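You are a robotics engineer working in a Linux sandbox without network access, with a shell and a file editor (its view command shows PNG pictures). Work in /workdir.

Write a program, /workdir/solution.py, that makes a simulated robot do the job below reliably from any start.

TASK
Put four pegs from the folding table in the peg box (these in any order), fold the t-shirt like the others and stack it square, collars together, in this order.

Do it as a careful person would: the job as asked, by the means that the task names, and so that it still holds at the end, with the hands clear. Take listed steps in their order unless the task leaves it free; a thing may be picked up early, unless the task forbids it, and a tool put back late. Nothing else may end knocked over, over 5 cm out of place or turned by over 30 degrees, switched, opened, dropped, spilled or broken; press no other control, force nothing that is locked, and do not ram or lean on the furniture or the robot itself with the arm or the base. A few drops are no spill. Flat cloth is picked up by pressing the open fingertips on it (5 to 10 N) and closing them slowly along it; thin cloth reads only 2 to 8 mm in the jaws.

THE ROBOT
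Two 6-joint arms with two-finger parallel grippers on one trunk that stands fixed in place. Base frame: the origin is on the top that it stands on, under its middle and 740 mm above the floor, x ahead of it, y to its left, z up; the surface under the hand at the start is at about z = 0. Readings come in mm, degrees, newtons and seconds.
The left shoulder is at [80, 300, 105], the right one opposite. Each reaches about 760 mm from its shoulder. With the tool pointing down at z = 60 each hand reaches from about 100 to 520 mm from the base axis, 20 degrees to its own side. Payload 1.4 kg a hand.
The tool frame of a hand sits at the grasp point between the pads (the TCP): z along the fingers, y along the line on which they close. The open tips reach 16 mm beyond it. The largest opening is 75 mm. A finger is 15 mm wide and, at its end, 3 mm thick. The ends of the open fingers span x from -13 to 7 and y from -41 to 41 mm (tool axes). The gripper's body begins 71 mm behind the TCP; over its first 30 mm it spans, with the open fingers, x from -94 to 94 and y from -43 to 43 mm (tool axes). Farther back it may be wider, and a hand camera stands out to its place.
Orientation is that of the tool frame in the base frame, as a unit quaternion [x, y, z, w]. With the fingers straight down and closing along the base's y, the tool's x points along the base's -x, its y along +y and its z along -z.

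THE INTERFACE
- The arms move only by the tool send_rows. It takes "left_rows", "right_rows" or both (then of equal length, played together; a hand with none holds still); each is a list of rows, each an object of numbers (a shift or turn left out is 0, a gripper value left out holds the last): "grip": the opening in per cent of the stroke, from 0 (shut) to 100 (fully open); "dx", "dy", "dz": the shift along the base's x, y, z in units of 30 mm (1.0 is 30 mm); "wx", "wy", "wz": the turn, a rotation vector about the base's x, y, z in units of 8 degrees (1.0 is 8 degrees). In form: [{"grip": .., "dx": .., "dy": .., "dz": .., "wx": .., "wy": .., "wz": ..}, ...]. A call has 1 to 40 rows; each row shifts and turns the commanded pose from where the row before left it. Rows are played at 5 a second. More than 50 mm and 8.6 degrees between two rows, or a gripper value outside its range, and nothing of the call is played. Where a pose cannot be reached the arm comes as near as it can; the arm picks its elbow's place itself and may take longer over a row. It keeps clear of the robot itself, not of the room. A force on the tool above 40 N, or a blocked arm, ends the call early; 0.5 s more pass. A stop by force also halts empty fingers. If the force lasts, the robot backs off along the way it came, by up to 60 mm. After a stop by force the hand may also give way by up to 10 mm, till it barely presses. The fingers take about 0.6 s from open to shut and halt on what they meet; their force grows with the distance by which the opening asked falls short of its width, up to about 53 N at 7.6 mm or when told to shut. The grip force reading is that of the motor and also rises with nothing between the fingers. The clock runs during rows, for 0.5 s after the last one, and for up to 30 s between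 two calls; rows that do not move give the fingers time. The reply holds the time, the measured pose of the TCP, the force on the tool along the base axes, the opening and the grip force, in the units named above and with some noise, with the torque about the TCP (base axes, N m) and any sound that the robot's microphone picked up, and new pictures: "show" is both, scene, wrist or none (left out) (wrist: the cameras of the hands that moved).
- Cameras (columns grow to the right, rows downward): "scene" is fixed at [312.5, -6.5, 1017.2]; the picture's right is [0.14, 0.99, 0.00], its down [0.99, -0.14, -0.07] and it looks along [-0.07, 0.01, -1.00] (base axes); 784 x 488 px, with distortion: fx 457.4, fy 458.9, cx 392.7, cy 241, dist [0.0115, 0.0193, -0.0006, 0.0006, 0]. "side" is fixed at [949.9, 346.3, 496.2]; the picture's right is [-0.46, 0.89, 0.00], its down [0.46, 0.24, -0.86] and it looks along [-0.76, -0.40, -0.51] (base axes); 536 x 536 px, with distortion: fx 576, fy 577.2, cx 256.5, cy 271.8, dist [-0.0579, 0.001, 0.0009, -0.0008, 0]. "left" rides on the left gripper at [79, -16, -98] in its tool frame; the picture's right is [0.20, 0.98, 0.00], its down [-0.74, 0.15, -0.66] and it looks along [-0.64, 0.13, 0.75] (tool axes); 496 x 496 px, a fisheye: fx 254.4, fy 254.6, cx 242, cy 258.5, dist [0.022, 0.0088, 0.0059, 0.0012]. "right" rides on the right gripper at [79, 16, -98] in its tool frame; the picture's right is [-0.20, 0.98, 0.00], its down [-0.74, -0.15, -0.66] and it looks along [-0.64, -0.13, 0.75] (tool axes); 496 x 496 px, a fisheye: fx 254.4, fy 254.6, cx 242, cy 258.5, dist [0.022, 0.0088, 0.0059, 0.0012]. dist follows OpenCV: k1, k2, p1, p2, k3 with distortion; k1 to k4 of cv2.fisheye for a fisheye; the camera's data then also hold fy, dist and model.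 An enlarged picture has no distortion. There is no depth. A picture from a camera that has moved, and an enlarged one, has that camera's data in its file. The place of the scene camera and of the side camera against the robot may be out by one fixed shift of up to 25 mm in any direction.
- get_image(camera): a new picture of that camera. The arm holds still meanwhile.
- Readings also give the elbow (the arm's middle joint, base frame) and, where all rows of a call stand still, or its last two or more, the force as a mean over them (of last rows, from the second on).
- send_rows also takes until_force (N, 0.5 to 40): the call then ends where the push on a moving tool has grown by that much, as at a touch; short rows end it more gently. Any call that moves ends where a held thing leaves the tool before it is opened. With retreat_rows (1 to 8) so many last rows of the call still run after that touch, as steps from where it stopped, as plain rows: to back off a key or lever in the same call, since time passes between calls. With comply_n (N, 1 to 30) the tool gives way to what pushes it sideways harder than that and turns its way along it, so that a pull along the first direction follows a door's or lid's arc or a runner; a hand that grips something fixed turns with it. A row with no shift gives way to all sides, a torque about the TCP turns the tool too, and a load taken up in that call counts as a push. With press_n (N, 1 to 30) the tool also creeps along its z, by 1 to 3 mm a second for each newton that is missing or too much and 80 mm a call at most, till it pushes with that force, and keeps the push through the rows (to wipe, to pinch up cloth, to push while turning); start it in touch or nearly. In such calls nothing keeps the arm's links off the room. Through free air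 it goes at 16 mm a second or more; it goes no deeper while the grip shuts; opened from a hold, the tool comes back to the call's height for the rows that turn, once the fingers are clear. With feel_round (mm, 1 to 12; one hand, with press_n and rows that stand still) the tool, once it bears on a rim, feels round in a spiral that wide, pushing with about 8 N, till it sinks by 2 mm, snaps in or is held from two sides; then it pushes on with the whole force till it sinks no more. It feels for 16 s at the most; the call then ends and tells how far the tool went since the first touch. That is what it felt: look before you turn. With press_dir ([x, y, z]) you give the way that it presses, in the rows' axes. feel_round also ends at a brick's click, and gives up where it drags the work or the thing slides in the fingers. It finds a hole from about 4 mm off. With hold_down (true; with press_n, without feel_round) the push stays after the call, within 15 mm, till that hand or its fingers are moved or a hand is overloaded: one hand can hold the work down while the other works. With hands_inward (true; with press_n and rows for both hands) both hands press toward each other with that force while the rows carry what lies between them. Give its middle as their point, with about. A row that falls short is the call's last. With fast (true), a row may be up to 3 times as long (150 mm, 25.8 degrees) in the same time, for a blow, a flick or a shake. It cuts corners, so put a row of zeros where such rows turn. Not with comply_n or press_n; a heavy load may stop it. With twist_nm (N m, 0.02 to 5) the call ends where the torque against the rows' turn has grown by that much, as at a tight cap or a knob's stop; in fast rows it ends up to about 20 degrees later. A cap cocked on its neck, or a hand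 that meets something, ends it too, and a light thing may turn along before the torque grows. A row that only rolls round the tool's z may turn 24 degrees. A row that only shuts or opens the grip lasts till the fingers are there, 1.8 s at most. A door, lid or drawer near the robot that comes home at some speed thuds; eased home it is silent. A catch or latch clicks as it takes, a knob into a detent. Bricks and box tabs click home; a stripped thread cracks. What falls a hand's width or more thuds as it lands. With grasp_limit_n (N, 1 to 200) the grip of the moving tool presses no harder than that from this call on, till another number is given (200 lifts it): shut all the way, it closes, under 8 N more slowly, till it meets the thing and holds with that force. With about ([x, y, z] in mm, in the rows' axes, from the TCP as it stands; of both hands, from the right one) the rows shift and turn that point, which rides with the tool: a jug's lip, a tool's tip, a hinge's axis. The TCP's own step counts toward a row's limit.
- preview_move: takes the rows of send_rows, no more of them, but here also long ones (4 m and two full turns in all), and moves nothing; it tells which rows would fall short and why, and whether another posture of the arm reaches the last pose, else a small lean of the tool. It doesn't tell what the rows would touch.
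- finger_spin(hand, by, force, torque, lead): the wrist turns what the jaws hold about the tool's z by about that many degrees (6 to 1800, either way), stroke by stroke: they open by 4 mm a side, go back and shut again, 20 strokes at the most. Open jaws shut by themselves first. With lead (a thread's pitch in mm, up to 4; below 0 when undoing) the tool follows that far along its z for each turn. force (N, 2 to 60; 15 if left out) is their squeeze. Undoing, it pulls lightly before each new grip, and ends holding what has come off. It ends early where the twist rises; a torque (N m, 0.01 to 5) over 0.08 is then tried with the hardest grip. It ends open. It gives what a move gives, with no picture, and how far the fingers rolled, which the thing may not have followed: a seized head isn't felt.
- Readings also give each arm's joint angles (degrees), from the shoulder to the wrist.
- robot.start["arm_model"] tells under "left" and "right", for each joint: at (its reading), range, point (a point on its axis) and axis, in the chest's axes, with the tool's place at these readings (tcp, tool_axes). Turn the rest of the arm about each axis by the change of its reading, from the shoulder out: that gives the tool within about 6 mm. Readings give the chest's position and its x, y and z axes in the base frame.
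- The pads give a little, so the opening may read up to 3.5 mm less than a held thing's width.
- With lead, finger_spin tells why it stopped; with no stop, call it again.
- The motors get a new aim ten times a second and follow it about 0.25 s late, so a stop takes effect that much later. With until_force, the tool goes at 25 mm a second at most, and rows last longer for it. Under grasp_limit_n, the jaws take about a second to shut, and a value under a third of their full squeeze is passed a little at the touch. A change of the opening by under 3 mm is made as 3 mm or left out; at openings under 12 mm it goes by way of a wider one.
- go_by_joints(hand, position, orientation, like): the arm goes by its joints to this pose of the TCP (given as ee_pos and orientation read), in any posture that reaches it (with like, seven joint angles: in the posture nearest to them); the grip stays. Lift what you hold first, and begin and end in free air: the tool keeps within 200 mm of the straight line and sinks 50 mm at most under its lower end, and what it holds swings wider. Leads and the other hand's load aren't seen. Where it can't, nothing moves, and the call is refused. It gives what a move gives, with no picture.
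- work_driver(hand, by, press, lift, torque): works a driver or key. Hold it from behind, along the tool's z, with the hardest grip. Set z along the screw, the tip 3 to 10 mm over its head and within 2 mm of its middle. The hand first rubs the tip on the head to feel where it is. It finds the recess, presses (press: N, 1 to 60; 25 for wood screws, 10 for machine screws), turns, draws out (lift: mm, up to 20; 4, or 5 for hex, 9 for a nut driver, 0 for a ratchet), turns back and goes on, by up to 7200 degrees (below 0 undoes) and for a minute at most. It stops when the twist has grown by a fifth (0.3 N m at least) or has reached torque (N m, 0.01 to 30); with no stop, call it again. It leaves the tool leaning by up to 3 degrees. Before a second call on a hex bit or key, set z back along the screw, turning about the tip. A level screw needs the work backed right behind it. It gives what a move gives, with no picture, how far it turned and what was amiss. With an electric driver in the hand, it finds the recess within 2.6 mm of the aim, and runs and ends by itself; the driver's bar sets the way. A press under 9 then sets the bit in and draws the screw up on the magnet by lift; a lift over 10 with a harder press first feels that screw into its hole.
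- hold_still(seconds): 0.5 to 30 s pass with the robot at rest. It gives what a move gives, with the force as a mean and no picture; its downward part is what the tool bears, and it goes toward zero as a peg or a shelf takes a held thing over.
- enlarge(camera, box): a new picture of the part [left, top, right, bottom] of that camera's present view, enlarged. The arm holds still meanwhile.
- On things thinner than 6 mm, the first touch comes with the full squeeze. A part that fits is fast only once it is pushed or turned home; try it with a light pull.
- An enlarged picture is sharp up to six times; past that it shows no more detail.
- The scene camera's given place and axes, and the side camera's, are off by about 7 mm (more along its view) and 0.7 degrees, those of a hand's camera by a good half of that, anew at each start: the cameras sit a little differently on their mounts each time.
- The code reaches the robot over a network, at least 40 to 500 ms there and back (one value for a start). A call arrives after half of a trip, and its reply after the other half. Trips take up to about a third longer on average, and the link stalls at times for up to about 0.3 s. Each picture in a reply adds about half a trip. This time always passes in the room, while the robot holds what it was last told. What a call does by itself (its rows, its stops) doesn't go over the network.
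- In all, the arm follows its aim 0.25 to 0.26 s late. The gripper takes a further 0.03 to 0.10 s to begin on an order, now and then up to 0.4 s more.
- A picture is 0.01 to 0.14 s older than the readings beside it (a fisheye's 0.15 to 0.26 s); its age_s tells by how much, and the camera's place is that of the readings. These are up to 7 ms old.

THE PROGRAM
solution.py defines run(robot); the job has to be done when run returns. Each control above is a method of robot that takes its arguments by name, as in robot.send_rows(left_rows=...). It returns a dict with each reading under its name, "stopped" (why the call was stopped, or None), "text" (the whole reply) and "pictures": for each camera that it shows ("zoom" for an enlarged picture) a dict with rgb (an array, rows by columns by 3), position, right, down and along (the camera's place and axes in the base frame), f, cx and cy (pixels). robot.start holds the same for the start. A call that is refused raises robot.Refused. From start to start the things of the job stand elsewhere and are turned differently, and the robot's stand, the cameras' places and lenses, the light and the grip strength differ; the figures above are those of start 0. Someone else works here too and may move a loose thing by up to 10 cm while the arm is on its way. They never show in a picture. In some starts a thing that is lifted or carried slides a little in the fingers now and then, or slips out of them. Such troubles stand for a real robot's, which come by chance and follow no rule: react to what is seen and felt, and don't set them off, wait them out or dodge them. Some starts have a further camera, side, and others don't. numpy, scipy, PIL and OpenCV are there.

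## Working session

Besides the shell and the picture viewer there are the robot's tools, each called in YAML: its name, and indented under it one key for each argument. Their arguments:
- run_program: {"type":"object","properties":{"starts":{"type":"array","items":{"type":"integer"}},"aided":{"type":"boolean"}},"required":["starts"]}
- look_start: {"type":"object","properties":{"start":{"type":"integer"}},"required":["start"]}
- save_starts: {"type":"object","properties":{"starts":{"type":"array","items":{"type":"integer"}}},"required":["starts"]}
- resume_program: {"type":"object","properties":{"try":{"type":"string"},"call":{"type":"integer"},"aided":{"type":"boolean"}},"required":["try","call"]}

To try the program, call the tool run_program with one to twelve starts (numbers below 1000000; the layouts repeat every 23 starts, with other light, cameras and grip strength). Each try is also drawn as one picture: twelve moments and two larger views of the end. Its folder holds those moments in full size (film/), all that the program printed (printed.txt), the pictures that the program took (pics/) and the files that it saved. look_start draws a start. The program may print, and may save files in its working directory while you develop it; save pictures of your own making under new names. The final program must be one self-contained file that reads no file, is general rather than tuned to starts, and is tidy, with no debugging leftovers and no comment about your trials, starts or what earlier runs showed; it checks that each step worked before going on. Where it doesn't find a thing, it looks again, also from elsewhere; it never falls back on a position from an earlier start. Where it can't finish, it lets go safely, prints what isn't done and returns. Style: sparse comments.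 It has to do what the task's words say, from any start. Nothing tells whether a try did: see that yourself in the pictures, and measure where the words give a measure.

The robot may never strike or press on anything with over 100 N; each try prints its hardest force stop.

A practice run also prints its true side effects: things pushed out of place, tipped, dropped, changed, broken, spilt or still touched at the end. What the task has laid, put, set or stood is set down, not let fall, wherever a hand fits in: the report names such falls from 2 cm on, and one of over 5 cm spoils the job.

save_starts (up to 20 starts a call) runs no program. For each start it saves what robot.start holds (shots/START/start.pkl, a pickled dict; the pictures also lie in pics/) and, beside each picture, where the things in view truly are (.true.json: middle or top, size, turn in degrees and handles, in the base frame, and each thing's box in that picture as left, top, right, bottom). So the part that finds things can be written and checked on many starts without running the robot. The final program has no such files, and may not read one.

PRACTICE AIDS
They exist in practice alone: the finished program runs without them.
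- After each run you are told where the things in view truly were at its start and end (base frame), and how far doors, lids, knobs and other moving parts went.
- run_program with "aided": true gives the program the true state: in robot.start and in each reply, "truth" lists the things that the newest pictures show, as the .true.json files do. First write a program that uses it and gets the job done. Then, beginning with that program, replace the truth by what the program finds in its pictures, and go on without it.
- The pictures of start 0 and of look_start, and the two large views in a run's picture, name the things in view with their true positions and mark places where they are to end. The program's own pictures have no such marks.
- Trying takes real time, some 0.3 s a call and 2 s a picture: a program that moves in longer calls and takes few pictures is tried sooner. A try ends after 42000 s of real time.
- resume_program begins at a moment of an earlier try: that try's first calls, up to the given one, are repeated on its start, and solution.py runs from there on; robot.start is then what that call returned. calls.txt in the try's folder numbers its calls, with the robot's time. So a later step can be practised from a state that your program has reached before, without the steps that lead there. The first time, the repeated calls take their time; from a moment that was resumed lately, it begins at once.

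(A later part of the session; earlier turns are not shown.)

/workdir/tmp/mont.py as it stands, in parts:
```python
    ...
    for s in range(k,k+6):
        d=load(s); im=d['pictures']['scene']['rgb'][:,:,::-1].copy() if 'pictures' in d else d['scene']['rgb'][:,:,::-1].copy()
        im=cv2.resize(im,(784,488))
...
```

View /workdir/tmp/m0.png

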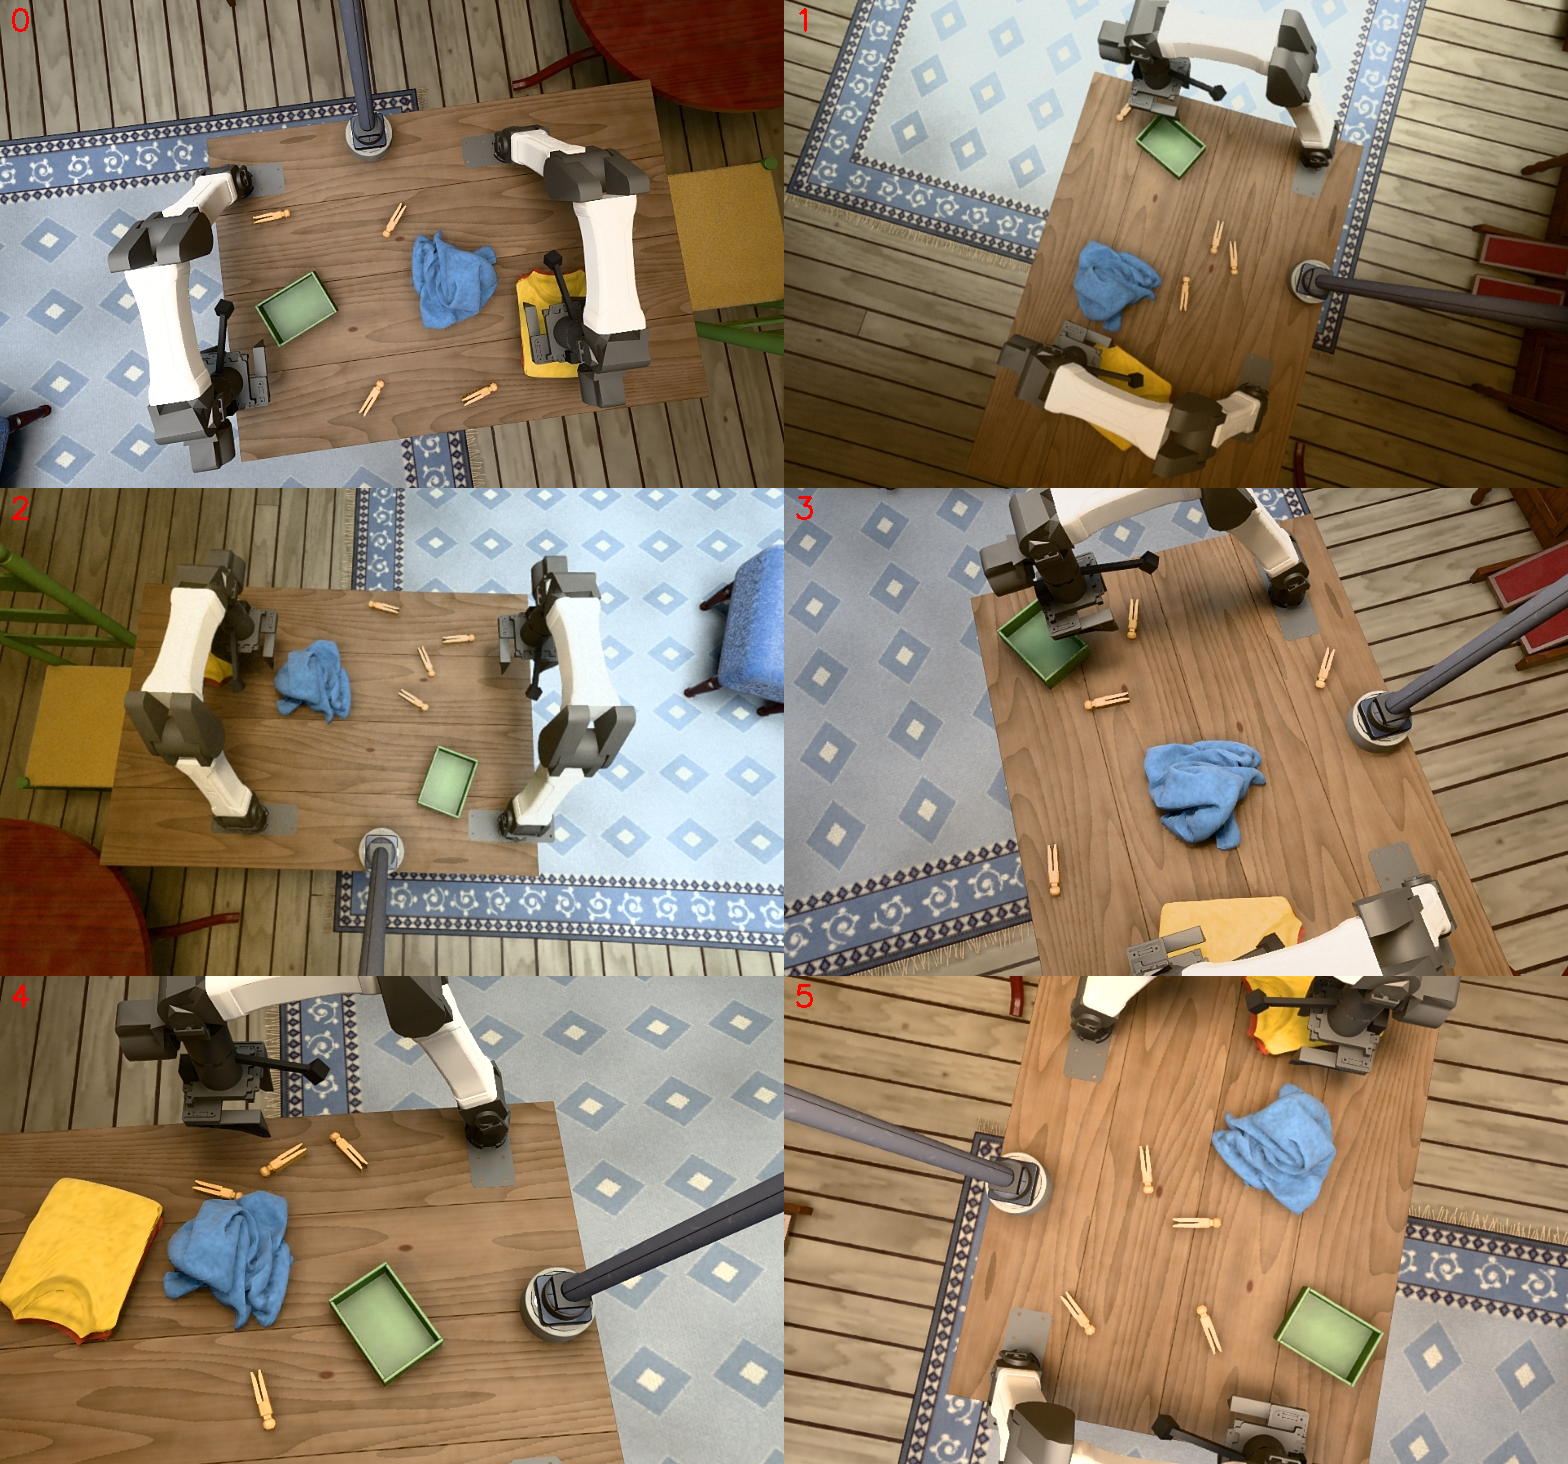

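View /workdir/tmp/m6.png

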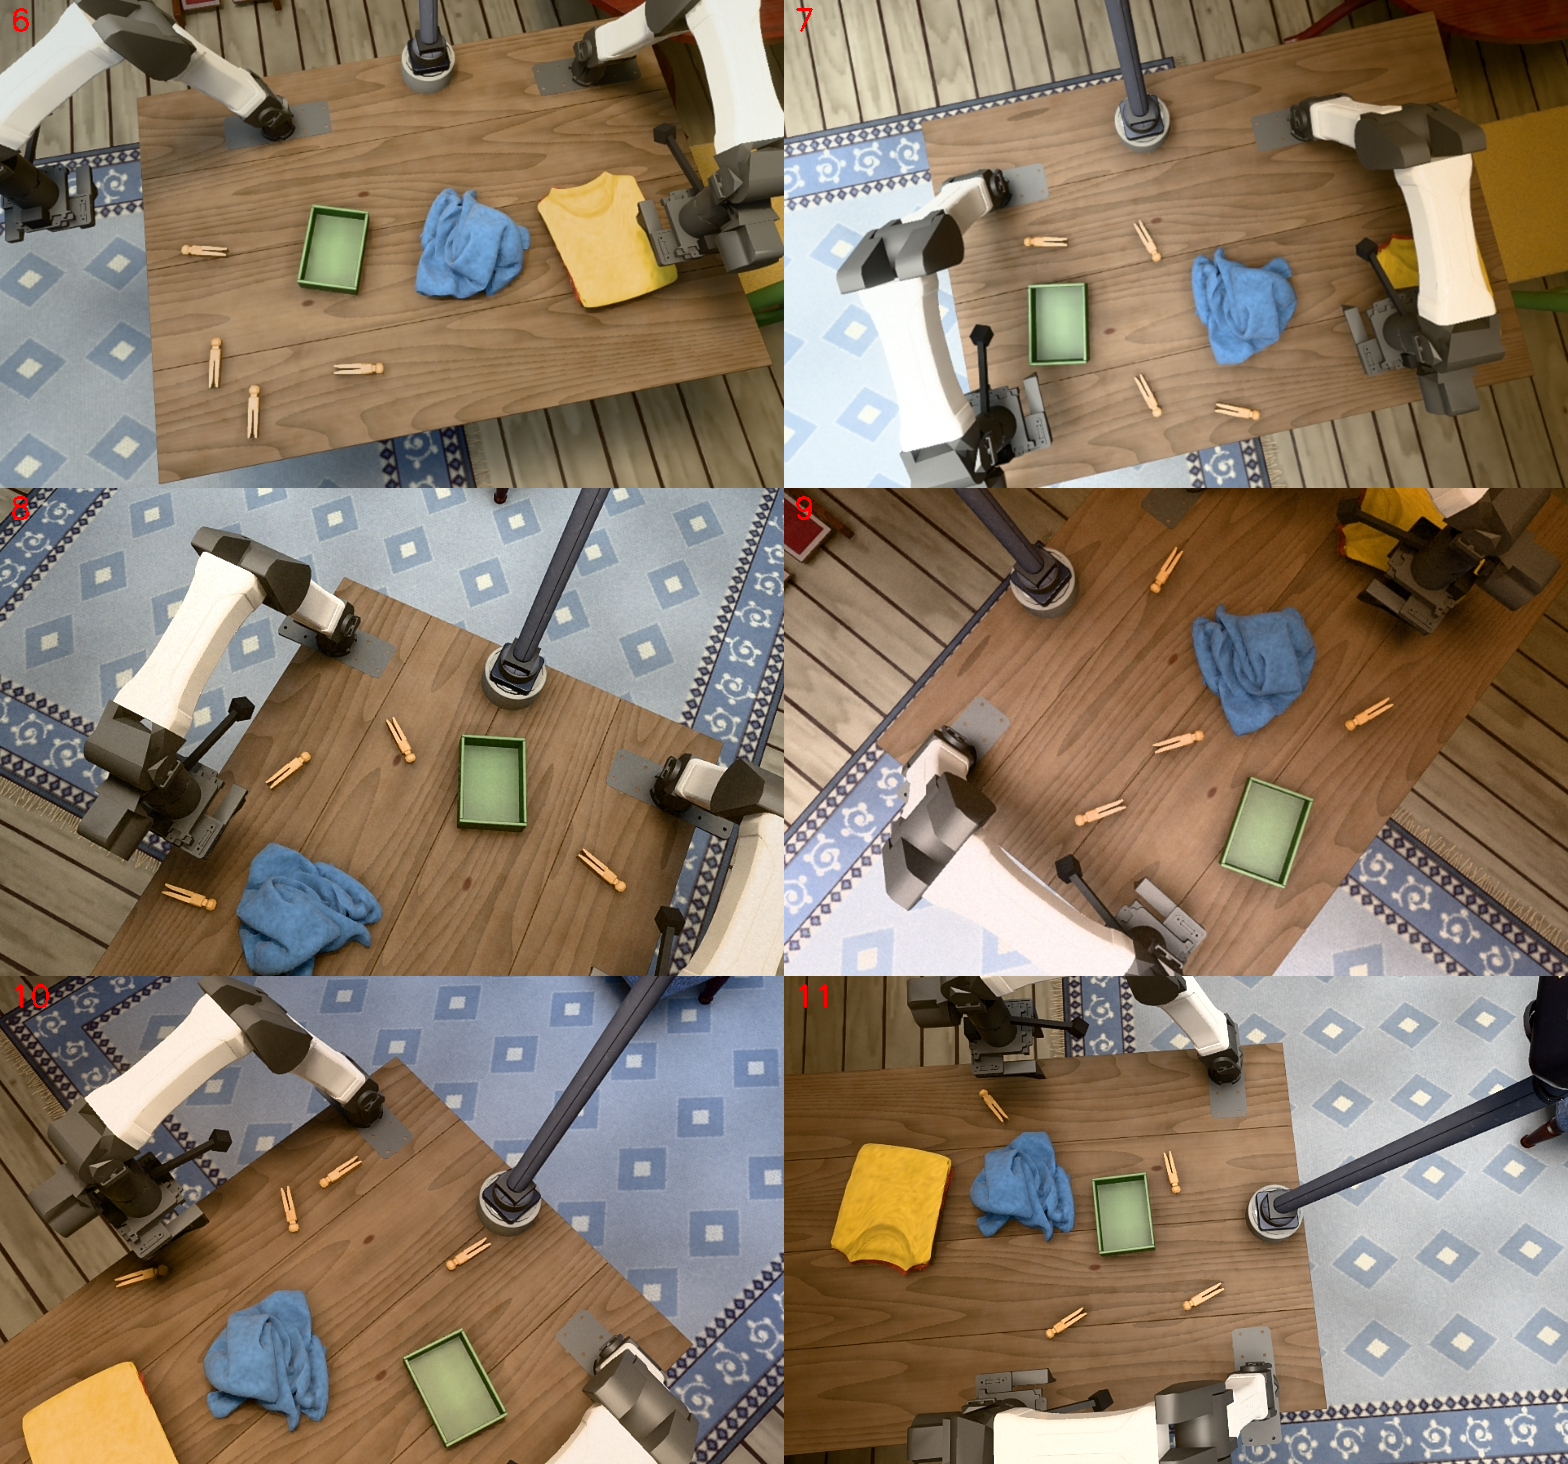

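```bash
cd /workdir; cat > tmp/common.py <<'E'
import pickle,cv2,numpy as np,json
def load(s): return pickle.load(open(f'/workdir/shots/{s}/start.pkl','rb'))
def truth(s,c='scene'): return json.load(open(f'/workdir/shots/{s}/pics/000_{c}.true.json'))['things']
def project(cam,P):
    P=np.asarray(P,float); d=P-np.asarray(cam['position'])
    x=d@np.asarray(cam['right']); y=d@np.asarray(cam['down']); z=d@np.asarray(cam['along'])
    k=cam.get('dist'); fy=cam.get('fy',cam['f'])
    if cam.get('model')=='fisheye':
        r=np.hypot(x,y)+1e-9; t=np.arctan2(r,z); t2=t*t
        s=t*(1+t2*(k[0]+t2*(k[1]+t2*(k[2]+t2*k[3]))))/r; a=x*s; b=y*s
    else:
        z=np.maximum(z,1e-3); a=x/z; b=y/z
        if k is not None:
            r2=np.minimum(a*a+b*b,2); g=1+r2*(k[0]+r2*(k[1]+r2*k[4]))
            a,b=a*g+2*k[2]*a*b+k[3]*(r2+2*a*a), b*g+k[2]*(r2+2*b*b)+2*k[3]*a*b
    return np.stack([cam['f']*a+cam['cx'],fy*b+cam['cy']],-1)
def top(cam,z=0,x0=-100,x1=1000,y0=-700,y1=700,res=2.):
    xs=np.arange(x1,x0,-res); ys=np.arange(y1,y0,-res)
    X,Y=np.meshgrid(xs,ys,indexing='ij'); uv=project(cam,np.stack([X,Y,np.full_like(X,z)],-1)).astype(np.float32)
    return cv2.remap(cam['rgb'],uv[...,0],uv[...,1],cv2.INTER_LINEAR)
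E
cat > tmp/mont2.py <<'E'
import sys; sys.path.insert(0,'tmp')
from common import *
ims=[]
for s in range(24):
    d=load(s); im=top(d['pictures']['scene'],res=2.8)[:,:,::-1].copy()
    T={}
    for c in ('scene','side','left','right'):
        for t in truth(s,c): T[(t['name'],tuple(t.get('centre',t.get('top'))))]=t
    out=[]
    for (n,c),t in T.items():
        p=(int((700-c[1])/2.8),int((1000-c[0])/2.8)); cv2.circle(im,p,3,(255,0,255),-1)
        if n!='peg box inside': out.append(f"{n[:10]}{tuple(int(v) for v in c[:2])}{'' if n in('peg','blue t-shirt') else int(t['yaw'])}")
    print(s,' '.join(sorted(out)))
    cv2.putText(im,str(s),(10,30),0,1,(0,0,255),2); ims.append(im)
for k in (0,12):
    cv2.imwrite(f'tmp/t{k}.png',np.vstack([np.hstack(ims[k+i:k+i+4]) for i in (0,4,8)]))
E
python3 tmp/mont2.py
```

```text
0 blue t-shi(329, 135) folded red(442, 361)81 folded yel(452, 347)84 peg box(347, -200)114 peg(144, -233) peg(189, 29) peg(554, -69) peg(578, 158)
1 blue t-shi(443, 140) folded red(352, 378)66 folded yel(358, 371)69 peg box(407, -224)155 peg(186, -4) peg(237, -40) peg(274, 111) peg(537, -288)
2 blue t-shi(387, 179) folded red(482, 463)84 folded yel(491, 451)87 peg box(157, -148)161 peg(353, -66) peg(453, -97) peg(515, -178) peg(596, 15)
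3 blue t-shi(323, 28) folded red(354, 307)72 folded yel(361, 296)74 peg box(529, -313)118 peg(359, -321) peg(446, -174) peg(48, -126) peg(598, 89)
4 blue t-shi(465, -107) folded red(689, -115)-23 folded yel(681, -121)-20 peg box(248, 8)121 peg(287, -275) peg(391, -265) peg(422, 99) peg(490, -218)
5 blue t-shi(414, 150) folded red(411, 407)106 folded yel(424, 407)108 peg box(544, -144)160 peg(138, -190) peg(201, 66) peg(302, -5) peg(354, -173)
6 blue t-shi(365, -1) folded red(381, 230)94 folded yel(395, 228)97 peg box(330, -231)-18 peg(287, -455) peg(481, -453) peg(535, -223) peg(570, -400)
7 blue t-shi(358, 107) folded red(405, 455)88 folded yel(416, 447)90 peg box(325, -224)-10 peg(175, -221) peg(214, -38) peg(485, -95) peg(546, 54)
8 blue t-shi(489, -122) folded red(717, -73)-33 folded yel(710, -77)-30 peg box(182, 40)23 peg(180, -117) peg(229, 241) peg(304, -251) peg(537, -281)
9 blue t-shi(333, 111) folded red(395, 435)99 folded yel(408, 436)102 peg box(507, -87)109 peg(133, 139) peg(293, -223) peg(319, -63) peg(525, 157)
10 blue t-shi(452, -53) folded red(719, -93)-15 folded yel(706, -101)-12 peg box(266, 156)75 peg(106, 19) peg(170, -230) peg(276, -232) peg(524, -296)
11 blue t-shi(458, -80) folded red(702, -57)-17 folded yel(691, -65)-14 peg box(275, -20)93 peg(142, 140) peg(181, -95) peg(390, 167) peg(513, -254)
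12 blue t-shi(464, 139) folded red(448, 428)90 folded yel(460, 422)92 peg box(518, -111)93 peg(214, 220) peg(255, -169) peg(287, -91) peg(321, 15)
13 blue t-shi(420, -86) folded red(357, 269)83 folded yel(367, 257)86 peg box(453, -420)73 peg(149, -409) peg(218, -246) peg(251, -353) peg(561, 28)
14 blue t-shi(372, 74) folded red(374, 452)104 folded yel(387, 453)106 peg box(519, -107)-68 peg(371, -141) peg(501, 262) peg(521, -303) peg(550, 110)
15 blue t-shi(380, 209) folded red(416, 442)103 folded yel(430, 443)105 peg box(269, -238)-51 peg(277, 1) peg(349, -60) peg(557, -88) peg(574, -258)
16 blue t-shi(456, 170) folded red(415, 426)94 folded yel(429, 423)96 peg box(457, -190)34 peg(182, 4) peg(261, -131) peg(432, -64) peg(593, 81)
17 blue t-shi(430, 157) folded red(429, 413)109 folded yel(442, 410)111 peg box(296, -199)104 peg(137, -199) peg(298, 210) peg(456, -99) peg(564, -149)
18 blue t-shi(267, 164) folded red(302, 381)90 folded yel(314, 374)92 peg box(398, -243)11 peg(179, -170) peg(258, -232) peg(418, -62) peg(447, 170)
19 blue t-shi(460, -86) folded red(719, -119)9 folded yel(720, -133)11 peg box(147, 118)-162 peg(116, -190) peg(143, -108) peg(314, -187) peg(453, 156)
20 blue t-shi(264, 95) folded red(355, 389)77 folded yel(363, 375)79 peg box(385, -177)-160 peg(151, -249) peg(172, -129) peg(436, -35) peg(481, 128)
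21 blue t-shi(418, 51) folded red(456, 276)108 folded yel(469, 274)111 peg box(464, -279)-151 peg(278, -205) peg(299, -89) peg(49, -122) peg(605, -342)
22 blue t-shi(447, -51) folded red(686, -59)26 folded yel(681, -71)29 peg box(352, 116)68 peg(146, -58) peg(191, -172) peg(240, -12) peg(428, -258)
23 blue t-shi(329, 135) folded red(442, 361)81 folded yel(452, 347)84 peg box(347, -200)114 peg(144, -233) peg(189, 29) peg(554, -69) peg(578, 158)
```

View /workdir/tmp/t0.png

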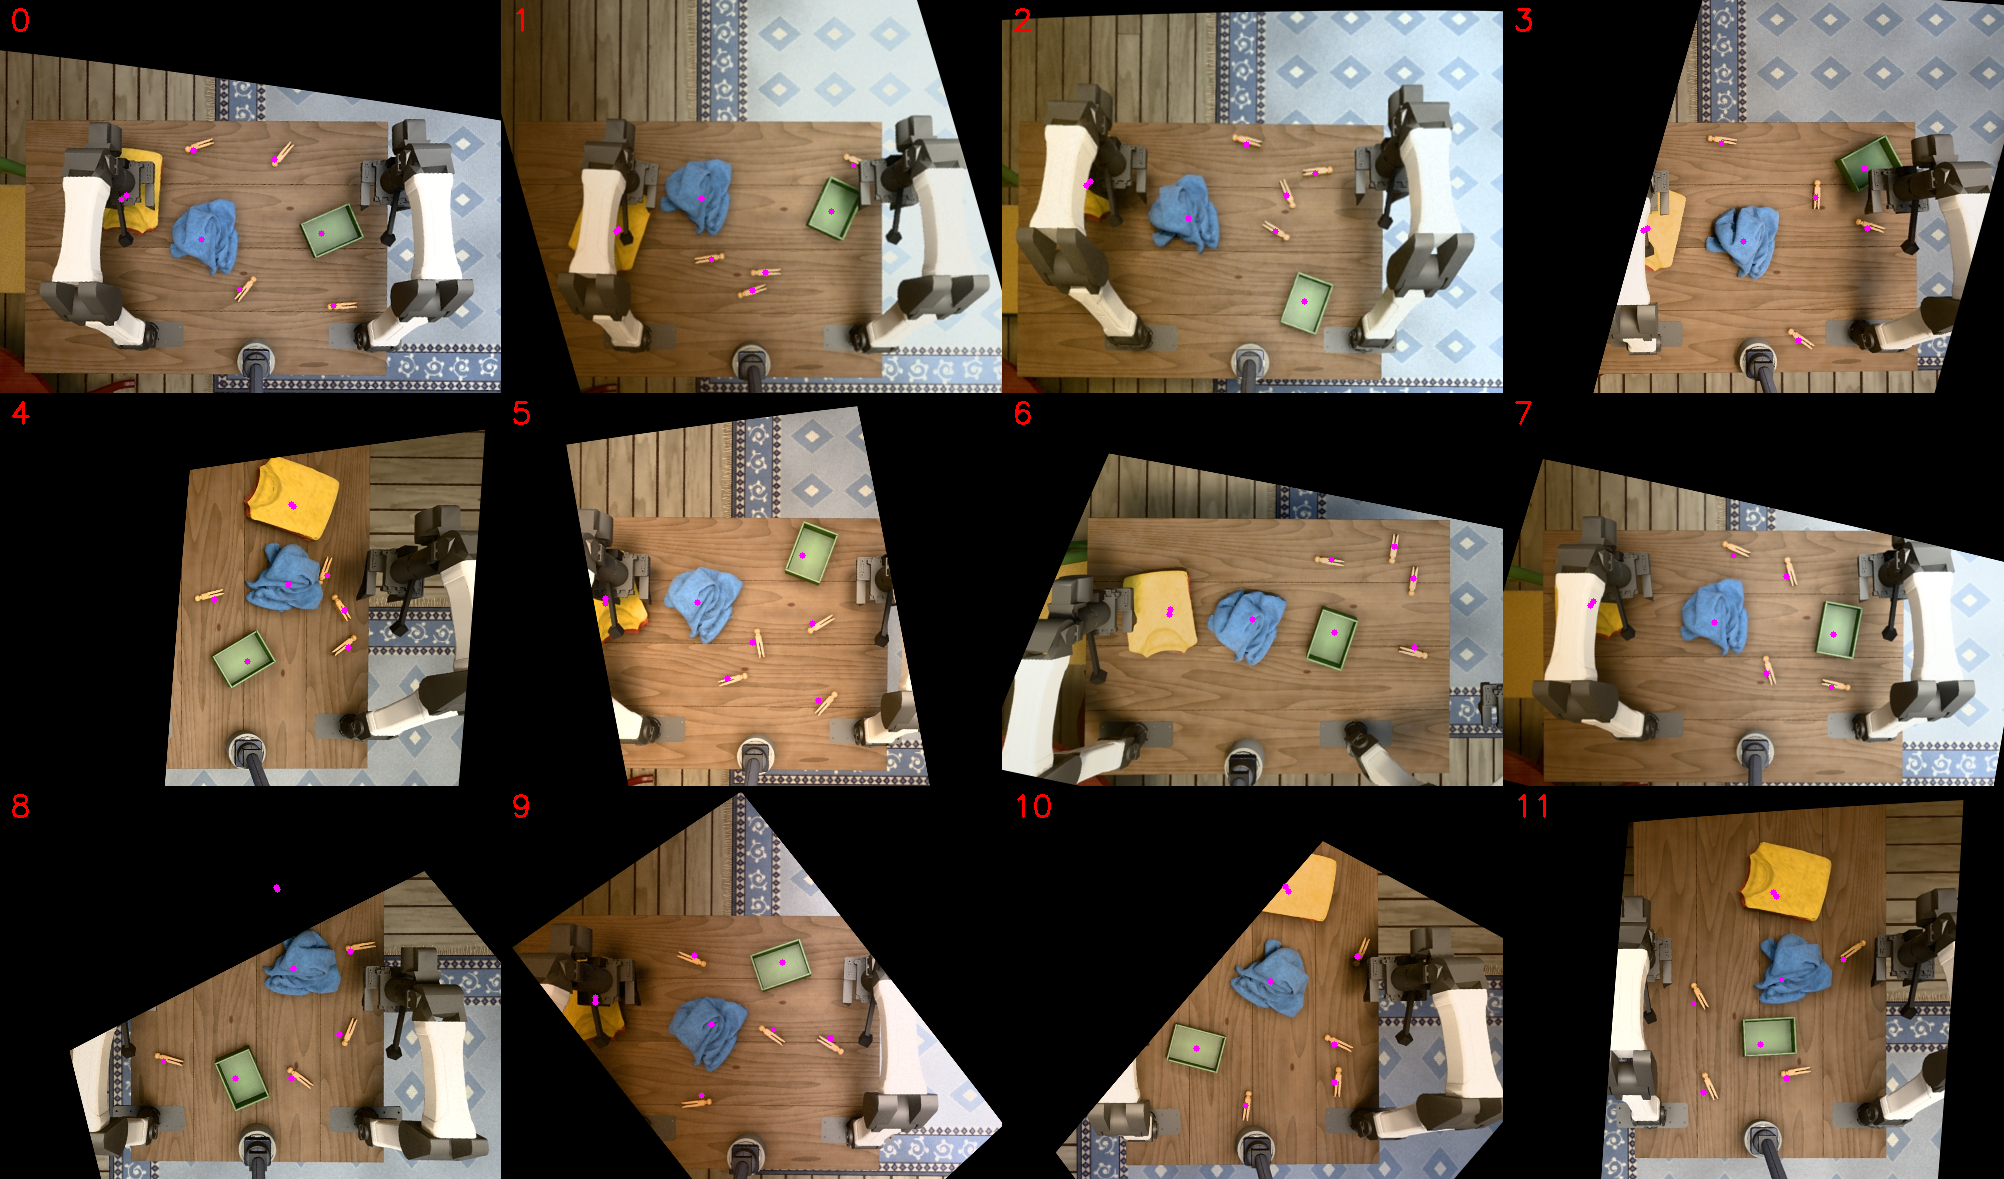

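View /workdir/tmp/t12.png

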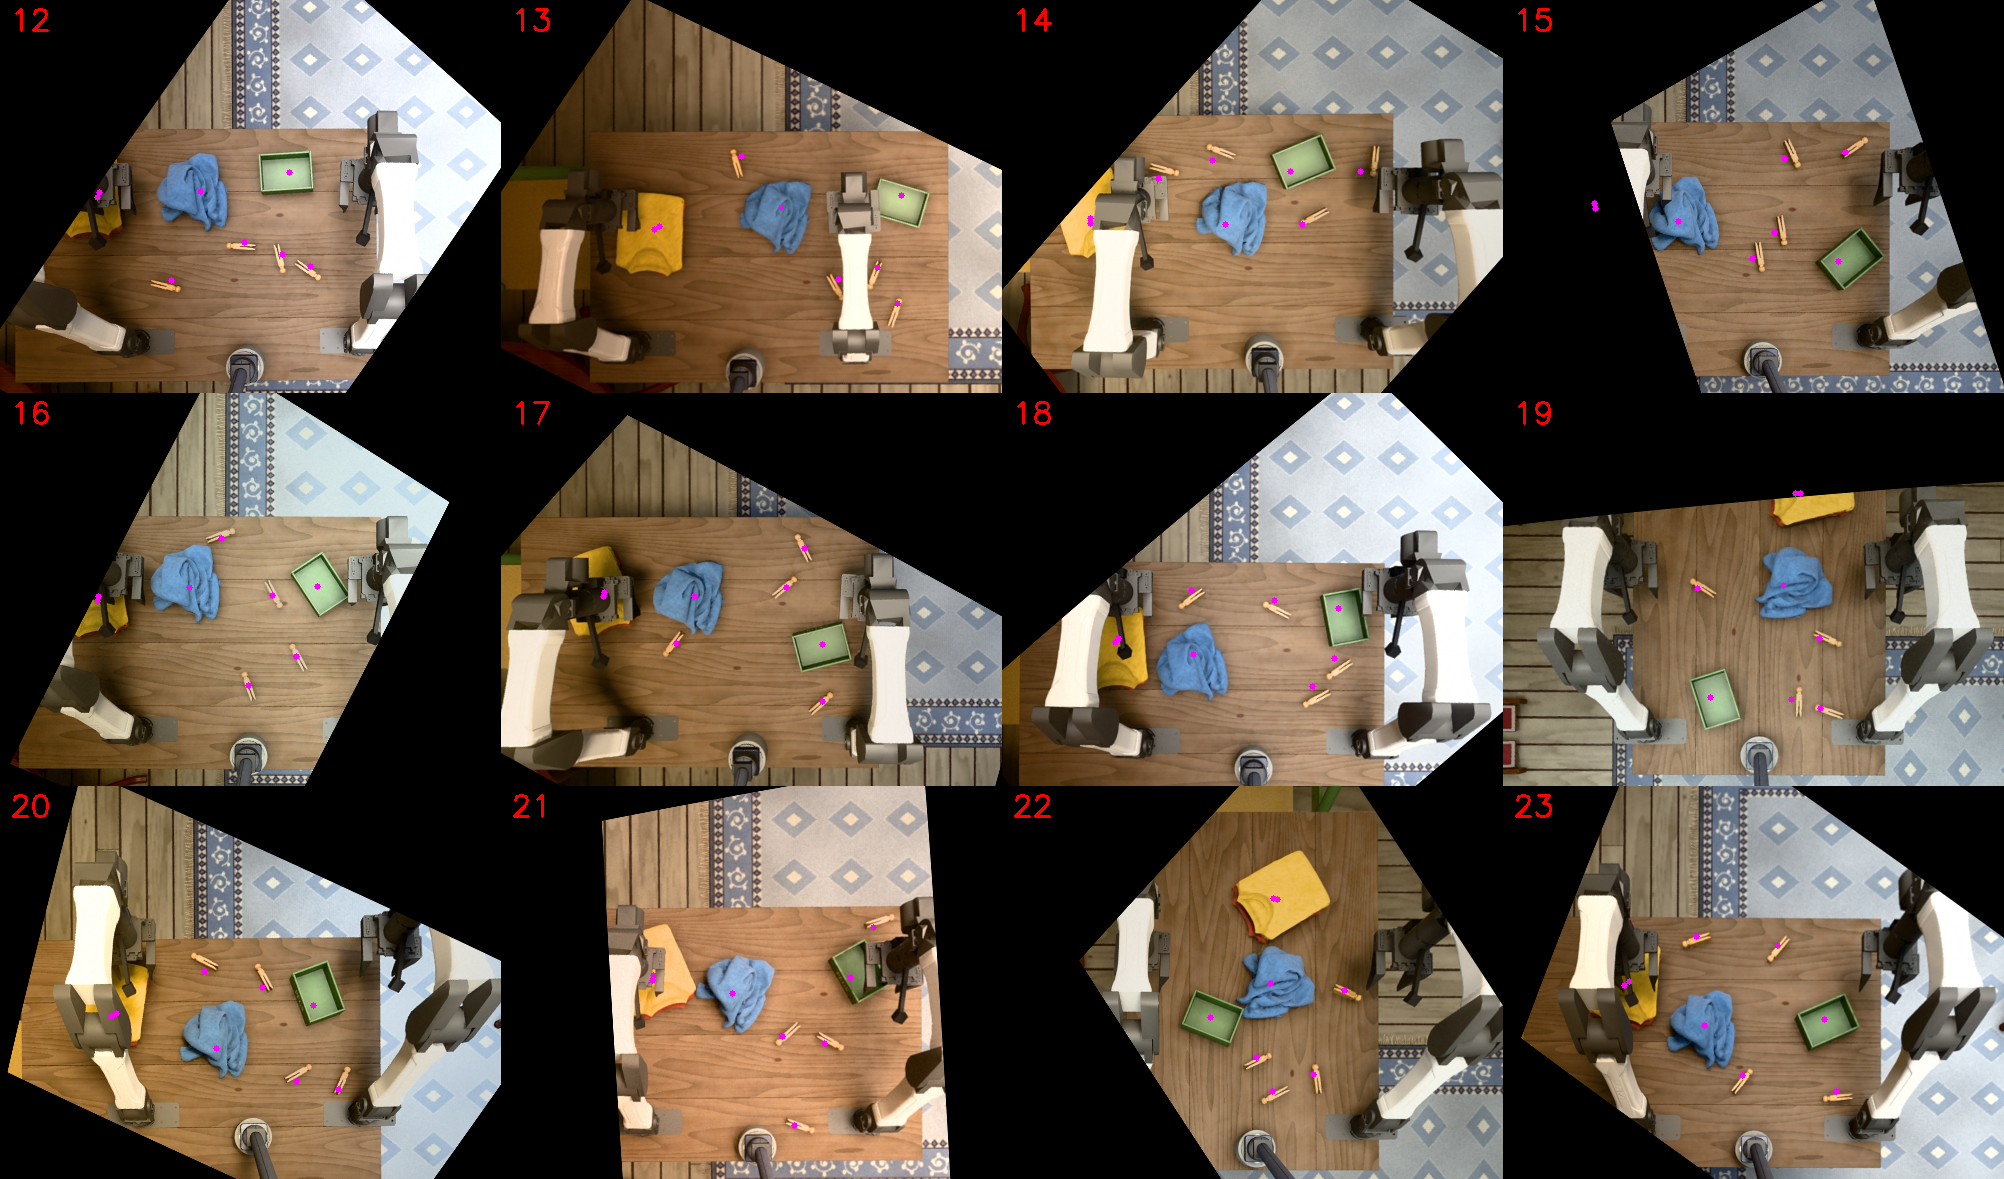

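```bash
cd /workdir; for s in 0 1 2 3 4 8 13 22; do python3 -c "
import json
for t in json.load(open('shots/$s/pics/000_scene.true.json'))['things']:
    if 'blue' in t['name']: print(t)
"; done
cat > solution.py <<'E'
import numpy as np, time, pickle
def rows(d,n,grip=None):
    r=dict(dx=d[0]/30/n,dy=d[1]/30/n,dz=d[2]/30/n)
    if grip is not None: r['grip']=grip
    return [dict(r) for _ in range(n)]
def run(robot):
    t0=time.time()
    def rep(tag,r):
        print('---',tag,round(time.time()-t0,1)); print(r['text']); return r
    print(robot.start.keys())
    rep('up',robot.send_rows(left_rows=rows([-100,150,150],8),right_rows=rows([0,0,150],8)))
    rep('still',robot.hold_still(seconds=1))
    r=rep('img',robot.get_image(camera='scene'))
    rep('zoom',robot.enlarge(camera='scene',box=[400,200,620,400]))
    rep('zoom',robot.enlarge(camera='scene',box=[500,255,620,390]))
    rep('prev',robot.preview_move(left_rows=rows([600,0,0],10)))
    rep('over',robot.send_rows(left_rows=rows([40,-310,0],10),show='wrist'))
    rep('down',robot.send_rows(left_rows=rows([0,0,-170],6),show='wrist'))
    rep('down',robot.send_rows(left_rows=rows([0,0,-70],10),until_force=8))
    rep('shut',robot.send_rows(left_rows=rows([0,0,0],6,0),show='wrist'))
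    rep('lift',robot.send_rows(left_rows=rows([0,0,400],14),show='both'))
    rep('still',robot.hold_still(seconds=2))
    rep('img',robot.get_image(camera='side'))
    print([k for k in r], r['pictures']['scene'].keys(), r.get('truth'))
E
```

```text
{'name': 'blue t-shirt', 'centre': [329.0, 135.0, 32.0], 'corners': [[425.0, 62.0, 3.0], [401.0, 193.0, 3.0], [273.0, 228.0, 11.0], [235.0, 71.0, 7.0]], 'top_z': 103.0, 'own_corners': [[345.0, 146.0, 21.0], [324.0, 149.0, 1.0], [315.0, 74.0, 1.0], [295.0, 238.0, 7.0]], 'lies_open': 0.19, 'neck': [266.0, 134.0, 1.0], 'box': [411, 230, 498, 329]}
{'name': 'blue t-shirt', 'centre': [443.0, 140.0, 32.0], 'corners': [[527.0, 52.0, 3.0], [524.0, 185.0, 3.0], [403.0, 240.0, 11.0], [341.0, 90.0, 7.0]], 'top_z': 103.0, 'own_corners': [[461.0, 147.0, 21.0], [441.0, 154.0, 1.0], [420.0, 81.0, 1.0], [427.0, 246.0, 7.0]], 'lies_open': 0.19, 'neck': [381.0, 148.0, 1.0], 'box': [289, 240, 378, 332]}
{'name': 'blue t-shirt', 'centre': [387.0, 179.0, 32.0], 'corners': [[316.0, 91.0, 7.0], [500.0, 136.0, 3.0], [441.0, 255.0, 3.0], [308.0, 252.0, 11.0]], 'top_z': 103.0, 'own_corners': [[401.0, 193.0, 21.0], [380.0, 191.0, 1.0], [391.0, 116.0, 1.0], [327.0, 268.0, 7.0]], 'lies_open': 0.19, 'neck': [328.0, 160.0, 1.0], 'box': [273, 152, 350, 236]}
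{'name': 'blue t-shirt', 'centre': [323.0, 28.0, 32.0], 'corners': [[398.0, -68.0, 3.0], [409.0, 64.0, 3.0], [294.0, 132.0, 11.0], [216.0, -11.0, 7.0]], 'top_z': 103.0, 'own_corners': [[342.0, 33.0, 21.0], [323.0, 42.0, 1.0], [294.0, -28.0, 1.0], [318.0, 135.0, 7.0]], 'lies_open': 0.19, 'neck': [262.0, 42.0, 1.0], 'box': [360, 252, 482, 362]}
{'name': 'blue t-shirt', 'centre': [465.0, -107.0, 33.0], 'corners': [[387.0, -199.0, 3.0], [519.0, -183.0, 3.0], [561.0, -56.0, 11.0], [405.0, -10.0, 7.0]], 'top_z': 103.0, 'own_corners': [[474.0, -125.0, 21.0], [479.0, -104.0, 1.0], [405.0, -90.0, 1.0], [569.0, -79.0, 7.0]], 'lies_open': 0.2, 'neck': [467.0, -44.0, 1.0], 'box': [163, 215, 294, 354]}
{'name': 'blue t-shirt', 'centre': [489.0, -122.0, 32.0], 'corners': [[415.0, -219.0, 3.0], [546.0, -195.0, 3.0], [581.0, -67.0, 11.0], [424.0, -29.0, 7.0]], 'top_z': 103.0, 'own_corners': [[498.0, -139.0, 21.0], [502.0, -118.0, 1.0], [427.0, -108.0, 1.0], [591.0, -90.0, 7.0]], 'lies_open': 0.19, 'neck': [487.0, -60.0, 1.0], 'box': [236, 354, 382, 489]}
{'name': 'blue t-shirt', 'centre': [420.0, -86.0, 32.0], 'corners': [[498.0, -179.0, 3.0], [503.0, -46.0, 3.0], [386.0, 16.0, 11.0], [314.0, -129.0, 7.0]], 'top_z': 103.0, 'own_corners': [[438.0, -80.0, 21.0], [419.0, -72.0, 1.0], [393.0, -143.0, 1.0], [410.0, 20.0, 7.0]], 'lies_open': 0.2, 'neck': [358.0, -74.0, 1.0], 'box': [405, 242, 498, 345]}
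{'name': 'blue t-shirt', 'centre': [447.0, -51.0, 32.0], 'corners': [[359.0, 20.0, 7.0], [403.0, -164.0, 3.0], [522.0, -105.0, 3.0], [521.0, 28.0, 11.0]], 'top_z': 103.0, 'own_corners': [[461.0, -65.0, 21.0], [459.0, -44.0, 1.0], [384.0, -55.0, 1.0], [536.0, 8.0, 7.0]], 'lies_open': 0.19, 'neck': [428.0, 8.0, 1.0], 'box': [208, 170, 334, 291]}
```

run_program:
  starts: [0]
  aided: true

```text
start 0: the program ran to its end; ended at 20 s after 13 calls; force stops 0; side effects: line tee is still touched; picture: runs/003_start0/film.png
truly, at the start (base frame, mm): peg middle [189.0, 29.0, 8.0], turned 142.0 degrees; peg box inside top [347.0, -200.0, 5.0], turned 114.0 degrees; peg middle [554.0, -69.0, 8.0], turned -40.0 degrees; peg middle [578.0, 158.0, 8.0], turned -72.0 degrees; peg middle [144.0, -233.0, 8.0], turned -85.0 degrees; blue t-shirt middle [329.0, 135.0, 32.0], its own corners (two of the hem, then the upper outer ends) [[345.0, 146.0, 21.0], [324.0, 149.0, 1.0], [315.0, 74.0, 1.0], [295.0, 238.0, 7.0]], the middle of its top edge [266.0, 134.0, 1.0], 19% lying open; folded yellow t-shirt middle [452.0, 347.0, 31.0], turned 84.0 degrees; folded red t-shirt middle [442.0, 361.0, 10.0], turned 81.0 degrees; peg box middle [347.0, -200.0, 20.0], turned 114.0 degrees
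truly, at the end (base frame, mm): peg middle [189.0, 29.0, 8.0], turned 142.0 degrees; peg box inside top [347.0, -200.0, 5.0], turned 114.0 degrees; peg middle [554.0, -69.0, 8.0], turned -40.0 degrees; peg middle [578.0, 158.0, 8.0], turned -72.0 degrees; peg middle [144.0, -233.0, 8.0], turned -85.0 degrees; blue t-shirt middle [337.0, 161.0, 70.0], its own corners (two of the hem, then the upper outer ends) [[343.0, 179.0, 95.0], [327.0, 219.0, 26.0], [335.0, 88.0, 1.0], [308.0, 250.0, 1.0]], the middle of its top edge [272.0, 135.0, 2.0], 18% lying open; peg box middle [347.0, -200.0, 20.0], turned 114.0 degrees; folded yellow t-shirt middle [452.0, 347.0, 31.0], turned 84.0 degrees; folded red t-shirt middle [442.0, 361.0, 10.0], turned 81.0 degrees
elbow: [198.0, -299.0, 340.9]
left joints allow a turn about the tool's z of: [140.0, -100.0]
chest position: [-0.1, 0.2, 105.0]
chest axes: [[1.0, 0.0, 0.0], [0.0, 1.0, 0.0], [0.0, 0.0, 1.0]]
--- still 281.7
time: 18.9
left_ee_pos: [389.2, 186.4, 153.1]
left_orientation: [-0.002, 0.999, -0.034, 0.001]
left_ft_force: [-3.4, 1.5, -2.2]
left_mean force: [-2.72, 1.03, -1.8]
left_torque: [-0.11, 0.03, -0.01]
left_width: 4.8
left_grip_force: 53.1
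left_joint angles: [15.3, 26.7, 0.0, 65.2, 87.1, 86.3, 15.6]
left_elbow: [194.1, 262.9, 341.1]
right_ee_pos: [402.4, -296.0, 145.4]
right_orientation: [-0.001, 1.0, 0.004, -0.001]
right_ft_force: [0.0, -1.0, -0.5]
right_mean force: [0.02, 0.04, 0.15]
right_torque: [0.03, -0.04, -0.01]
right_width: 75.0
right_grip_force: 0.1
right_joint angles: [0.4, 26.7, 0.0, 66.9, 86.6, 89.6, 0.4]
right_elbow: [198.0, -299.0, 340.9]
chest position: [-0.1, 0.2, 105.0]
chest axes: [[1.0, 0.0, 0.0], [0.0, 1.0, 0.0], [0.0, 0.0, 1.0]]
--- img 288.7
taken
['stopped', 'text', 'taken', 'truth', 'pictures'] dict_keys(['position', 'right', 'down', 'along', 'f', 'cx', 'cy', 'fy', 'dist', 'model', 'age_s', 'rgb']) [{'name': 'peg', 'centre': [189.0, 29.0, 8.0], 'size': [80.0, 16.0, 16.0], 'yaw': 142.0, 'tilt': 0, 'foot_top_z': [0.0, 16.0]}, {'name': 'peg box inside', 'top': [347.0, -200.0, 5.0], 'size': [124.0, 84.0], 'yaw': 114.0}, {'name': 'peg', 'centre': [554.0, -69.0, 8.0], 'size': [80.0, 16.0, 16.0], 'yaw': -40.0, 'tilt': 0, 'foot_top_z': [0.0, 16.0]}, {'name': 'peg', 'centre': [578.0, 158.0, 8.0], 'size': [80.0, 16.0, 16.0], 'yaw': -72.0, 'tilt': 0, 'foot_top_z': [0.0, 16.0]}, {'name': 'peg', 'centre': [144.0, -233.0, 8.0], 'size': [80.0, 16.0, 16.0], 'yaw': -85.0, 'tilt': 0, 'foot_top_z': [0.0, 16.0]}, {'name': 'blue t-shirt', 'centre': [329.0, 135.0, 32.0], 'corners': [[425.0, 62.0, 3.0], [401.0, 193.0, 3.0], [273.0, 228.0, 11.0], [235.0, 71.0, 7.0]], 'top_z': 103.0, 'own_corners': [[345.0, 146.0, 21.0], [324.0, 149.0, 1.0], [315.0, 74.0, 1.0], [295.0, 238.0, 7.0]], 'lies_open': 0.19, 'neck': [266.0, 134.0, 1.0]}, {'name': 'folded yellow t-shirt', 'centre': [452.0, 347.0, 31.0], 'size': [189.0, 229.0, 21.0], 'yaw': 84.0, 'tilt': 0, 'foot_top_z': [21.0, 42.0]}, {'name': 'folded red t-shirt',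 'centre': [442.0, 361.0, 10.0], 'size': [189.0, 229.0, 21.0], 'yaw': 81.0, 'tilt': 0, 'foot_top_z': [-2.0, 22.0]}, {'name': 'peg box', 'centre': [347.0, -200.0, 20.0], 'size': [140.0, 100.0, 40.0], 'yaw': 114.0, 'tilt': 0, 'foot_top_z': [0.0, 40.0]}]
```

```bash
cd /workdir; ls
```

```text
pics
runs
shots
solution.py
start0
tmp
```

```bash
cd /workdir/runs/003_start0; ls . pics film; cat calls.txt; grep -v -E '^(right_|chest|left_elbow|left_torque)' printed.txt | cut -c1-400
```

```text
.:
calls.txt
film
film.png
pics
printed.txt
solution.py

film:
00_0s.png
01_0s.png
02_3s.png
03_3s.png
04_3s.png
05_9s.png
06_9s.png
07_16s.png
08_16s.png
09_16s.png
10_20s.png
11_20s.png

pics:
000_left.json
000_left.png
000_right.json
000_right.png
000_scene.json
000_scene.png
000_side.json
000_side.png
003_scene.json
003_scene.png
004_zoom.json
004_zoom.png
005_zoom.json
005_zoom.png
007_left.json
007_left.png
008_left.json
008_left.png
011_left.json
011_left.png
012_left.json
012_left.png
012_scene.json
012_scene.png
014_side.json
014_side.png
1 1.1 s send_rows
2 3.0 s hold_still
3 3.3 s get_image
4 3.8 s enlarge
5 4.3 s enlarge
6 4.8 s preview_move
7 6.6 s send_rows
8 8.8 s send_rows
9 10.7 s send_rows
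10 13.8 s send_rows
11 15.8 s send_rows
12 18.9 s hold_still
13 19.2 s get_image
dict_keys(['stopped', 'text', 'time', 'left_ee_pos', 'left_orientation', 'left_ft_force', 'left_torque', 'left_width', 'left_grip_force', 'left_joint angles', 'left_elbow', 'right_ee_pos', 'right_orientation', 'right_ft_force', 'right_torque', 'right_width', 'right_grip_force', 'right_joint angles', 'right_elbow', 'chest position', 'chest axes', 'truth', 'pictures', 'arm_model'])
--- up 3.1
time: 1.1
left_ee_pos: [373.6, 332.8, 145.8]
left_orientation: [-0.002, 1.0, -0.004, -0.011]
left_ft_force: [0.2, 0.4, -1.7]
left_width: 75.0
left_grip_force: 0.0
left_joint angles: [-5.4, 21.0, 0.0, 75.1, 85.2, 89.7, -5.2]
right hand out of reach, approached as far as the arm can: row 2 (row 2: joint 4 at its end (1 is at the shoulder); short by 11.0 mm and 0.0 degrees)
left joints allow a turn about the tool's z of: [110.0, -130.0]
right joints allow a turn about the tool's z of: [120.0, -120.0]
--- still 7.2
time: 3.0
left_ee_pos: [374.0, 332.7, 145.6]
left_orientation: [-0.002, 1.0, -0.004, -0.011]
left_ft_force: [0.4, 0.4, -0.5]
left_mean force: [0.02, -0.18, -0.68]
left_width: 75.0
left_grip_force: 0.0
left_joint angles: [-5.4, 21.0, 0.0, 75.1, 85.1, 89.7, -5.2]
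--- img 9.3
taken
--- zoom 11.2
2.45 times; it has an f, cx and cy of its own
--- zoom 13.7
3.64 times; it has an f, cx and cy of its own
--- prev 15.1
left hand would fall short: row 1, 2, 3, 4, 5, 6, 7, 8, 9, 10 (row 1: joint 4 at its end (1 is at the shoulder); short by 31.0 mm and 0.0 degrees; no clear posture reaches the last pose from here)
--- over 21.9
time: 6.6
left_ee_pos: [390.9, 189.8, 147.2]
left_orientation: [0.001, 1.0, -0.006, -0.002]
left_ft_force: [-3.6, 0.6, -2.1]
left_width: 75.0
left_grip_force: 0.0
left_joint angles: [16.1, 28.0, 0.0, 64.6, 87.6, 89.3, 15.9]
left hand out of reach, approached as far as the arm can: row 5 (row 5: joint 4 at its end (1 is at the shoulder); short by 11.0 mm and 0.0 degrees)
left joints allow a turn about the tool's z of: [140.0, -100.0]
--- down 51.4
time: 8.8
left_ee_pos: [391.0, 187.6, 16.0]
left_orientation: [-0.003, 1.0, -0.027, -0.001]
left_ft_force: [3.0, 1.9, 20.4]
left_width: 74.8
left_grip_force: 0.1
left_joint angles: [15.4, 29.2, 0.0, 92.9, 57.2, 87.0, 15.7]
left joints allow a turn about the tool's z of: [140.0, -100.0]
--- down 98.6
time: 10.7
left_ee_pos: [388.4, 188.4, 23.1]
left_orientation: [-0.005, 0.999, -0.034, -0.006]
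left_ft_force: [2.7, 0.5, 3.9]
left_width: 75.0
left_grip_force: 0.0
left_joint angles: [14.9, 28.5, 0.0, 92.4, 58.7, 86.0, 15.5]
left joints allow a turn about the tool's z of: [140.0, -100.0]
stopped in row 3 (left hand): the force on the tool changed by as much as was asked; the commanded pose now lies on the row's line, as far along as the tool got
--- shut 179.9
time: 13.8
left_ee_pos: [388.7, 186.0, 20.6]
left_orientation: [-0.003, 0.999, -0.035, -0.002]
left_ft_force: [0.6, -0.3, 3.9]
left_mean force: [0.74, -0.07, 3.34]
left_width: 4.8
left_grip_force: 52.8
left_joint angles: [15.3, 28.4, 0.0, 93.1, 57.6, 86.1, 15.6]
left joints allow a turn about the tool's z of: [140.0, -100.0]
--- lift 228.7
time: 15.8
left_ee_pos: [388.7, 186.5, 153.1]
left_orientation: [-0.002, 0.999, -0.034, -0.001]
left_ft_force: [-5.5, 2.5, -3.9]
left_width: 4.8
left_grip_force: 52.9
left_joint angles: [15.3, 26.7, 0.0, 65.2, 87.2, 86.3, 15.6]
left hand out of reach, approached as far as the arm can: row 5 (row 5: joint 4 at its end (1 is at the shoulder); short by 5.0 mm and 0.0 degrees)
left joints allow a turn about the tool's z of: [140.0, -100.0]
--- still 281.7
time: 18.9
left_ee_pos: [389.2, 186.4, 153.1]
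left_orientation: [-0.002, 0.999, -0.034, 0.001]
left_ft_force: [-3.4, 1.5, -2.2]
left_mean force: [-2.72, 1.03, -1.8]
left_width: 4.8
left_grip_force: 53.1
left_joint angles: [15.3, 26.7, 0.0, 65.2, 87.1, 86.3, 15.6]
--- img 288.7
taken
['stopped', 'text', 'taken', 'truth', 'pictures'] dict_keys(['position', 'right', 'down', 'along', 'f', 'cx', 'cy', 'fy', 'dist', 'model', 'age_s', 'rgb']) [{'name': 'peg', 'centre': [189.0, 29.0, 8.0], 'size': [80.0, 16.0, 16.0], 'yaw': 142.0, 'tilt': 0, 'foot_top_z': [0.0, 16.0]}, {'name': 'peg box inside', 'top': [347.0, -200.0, 5.0], 'size': [124.0, 84.0], 'yaw': 114.0}, {'name': 'peg', 'centr
```

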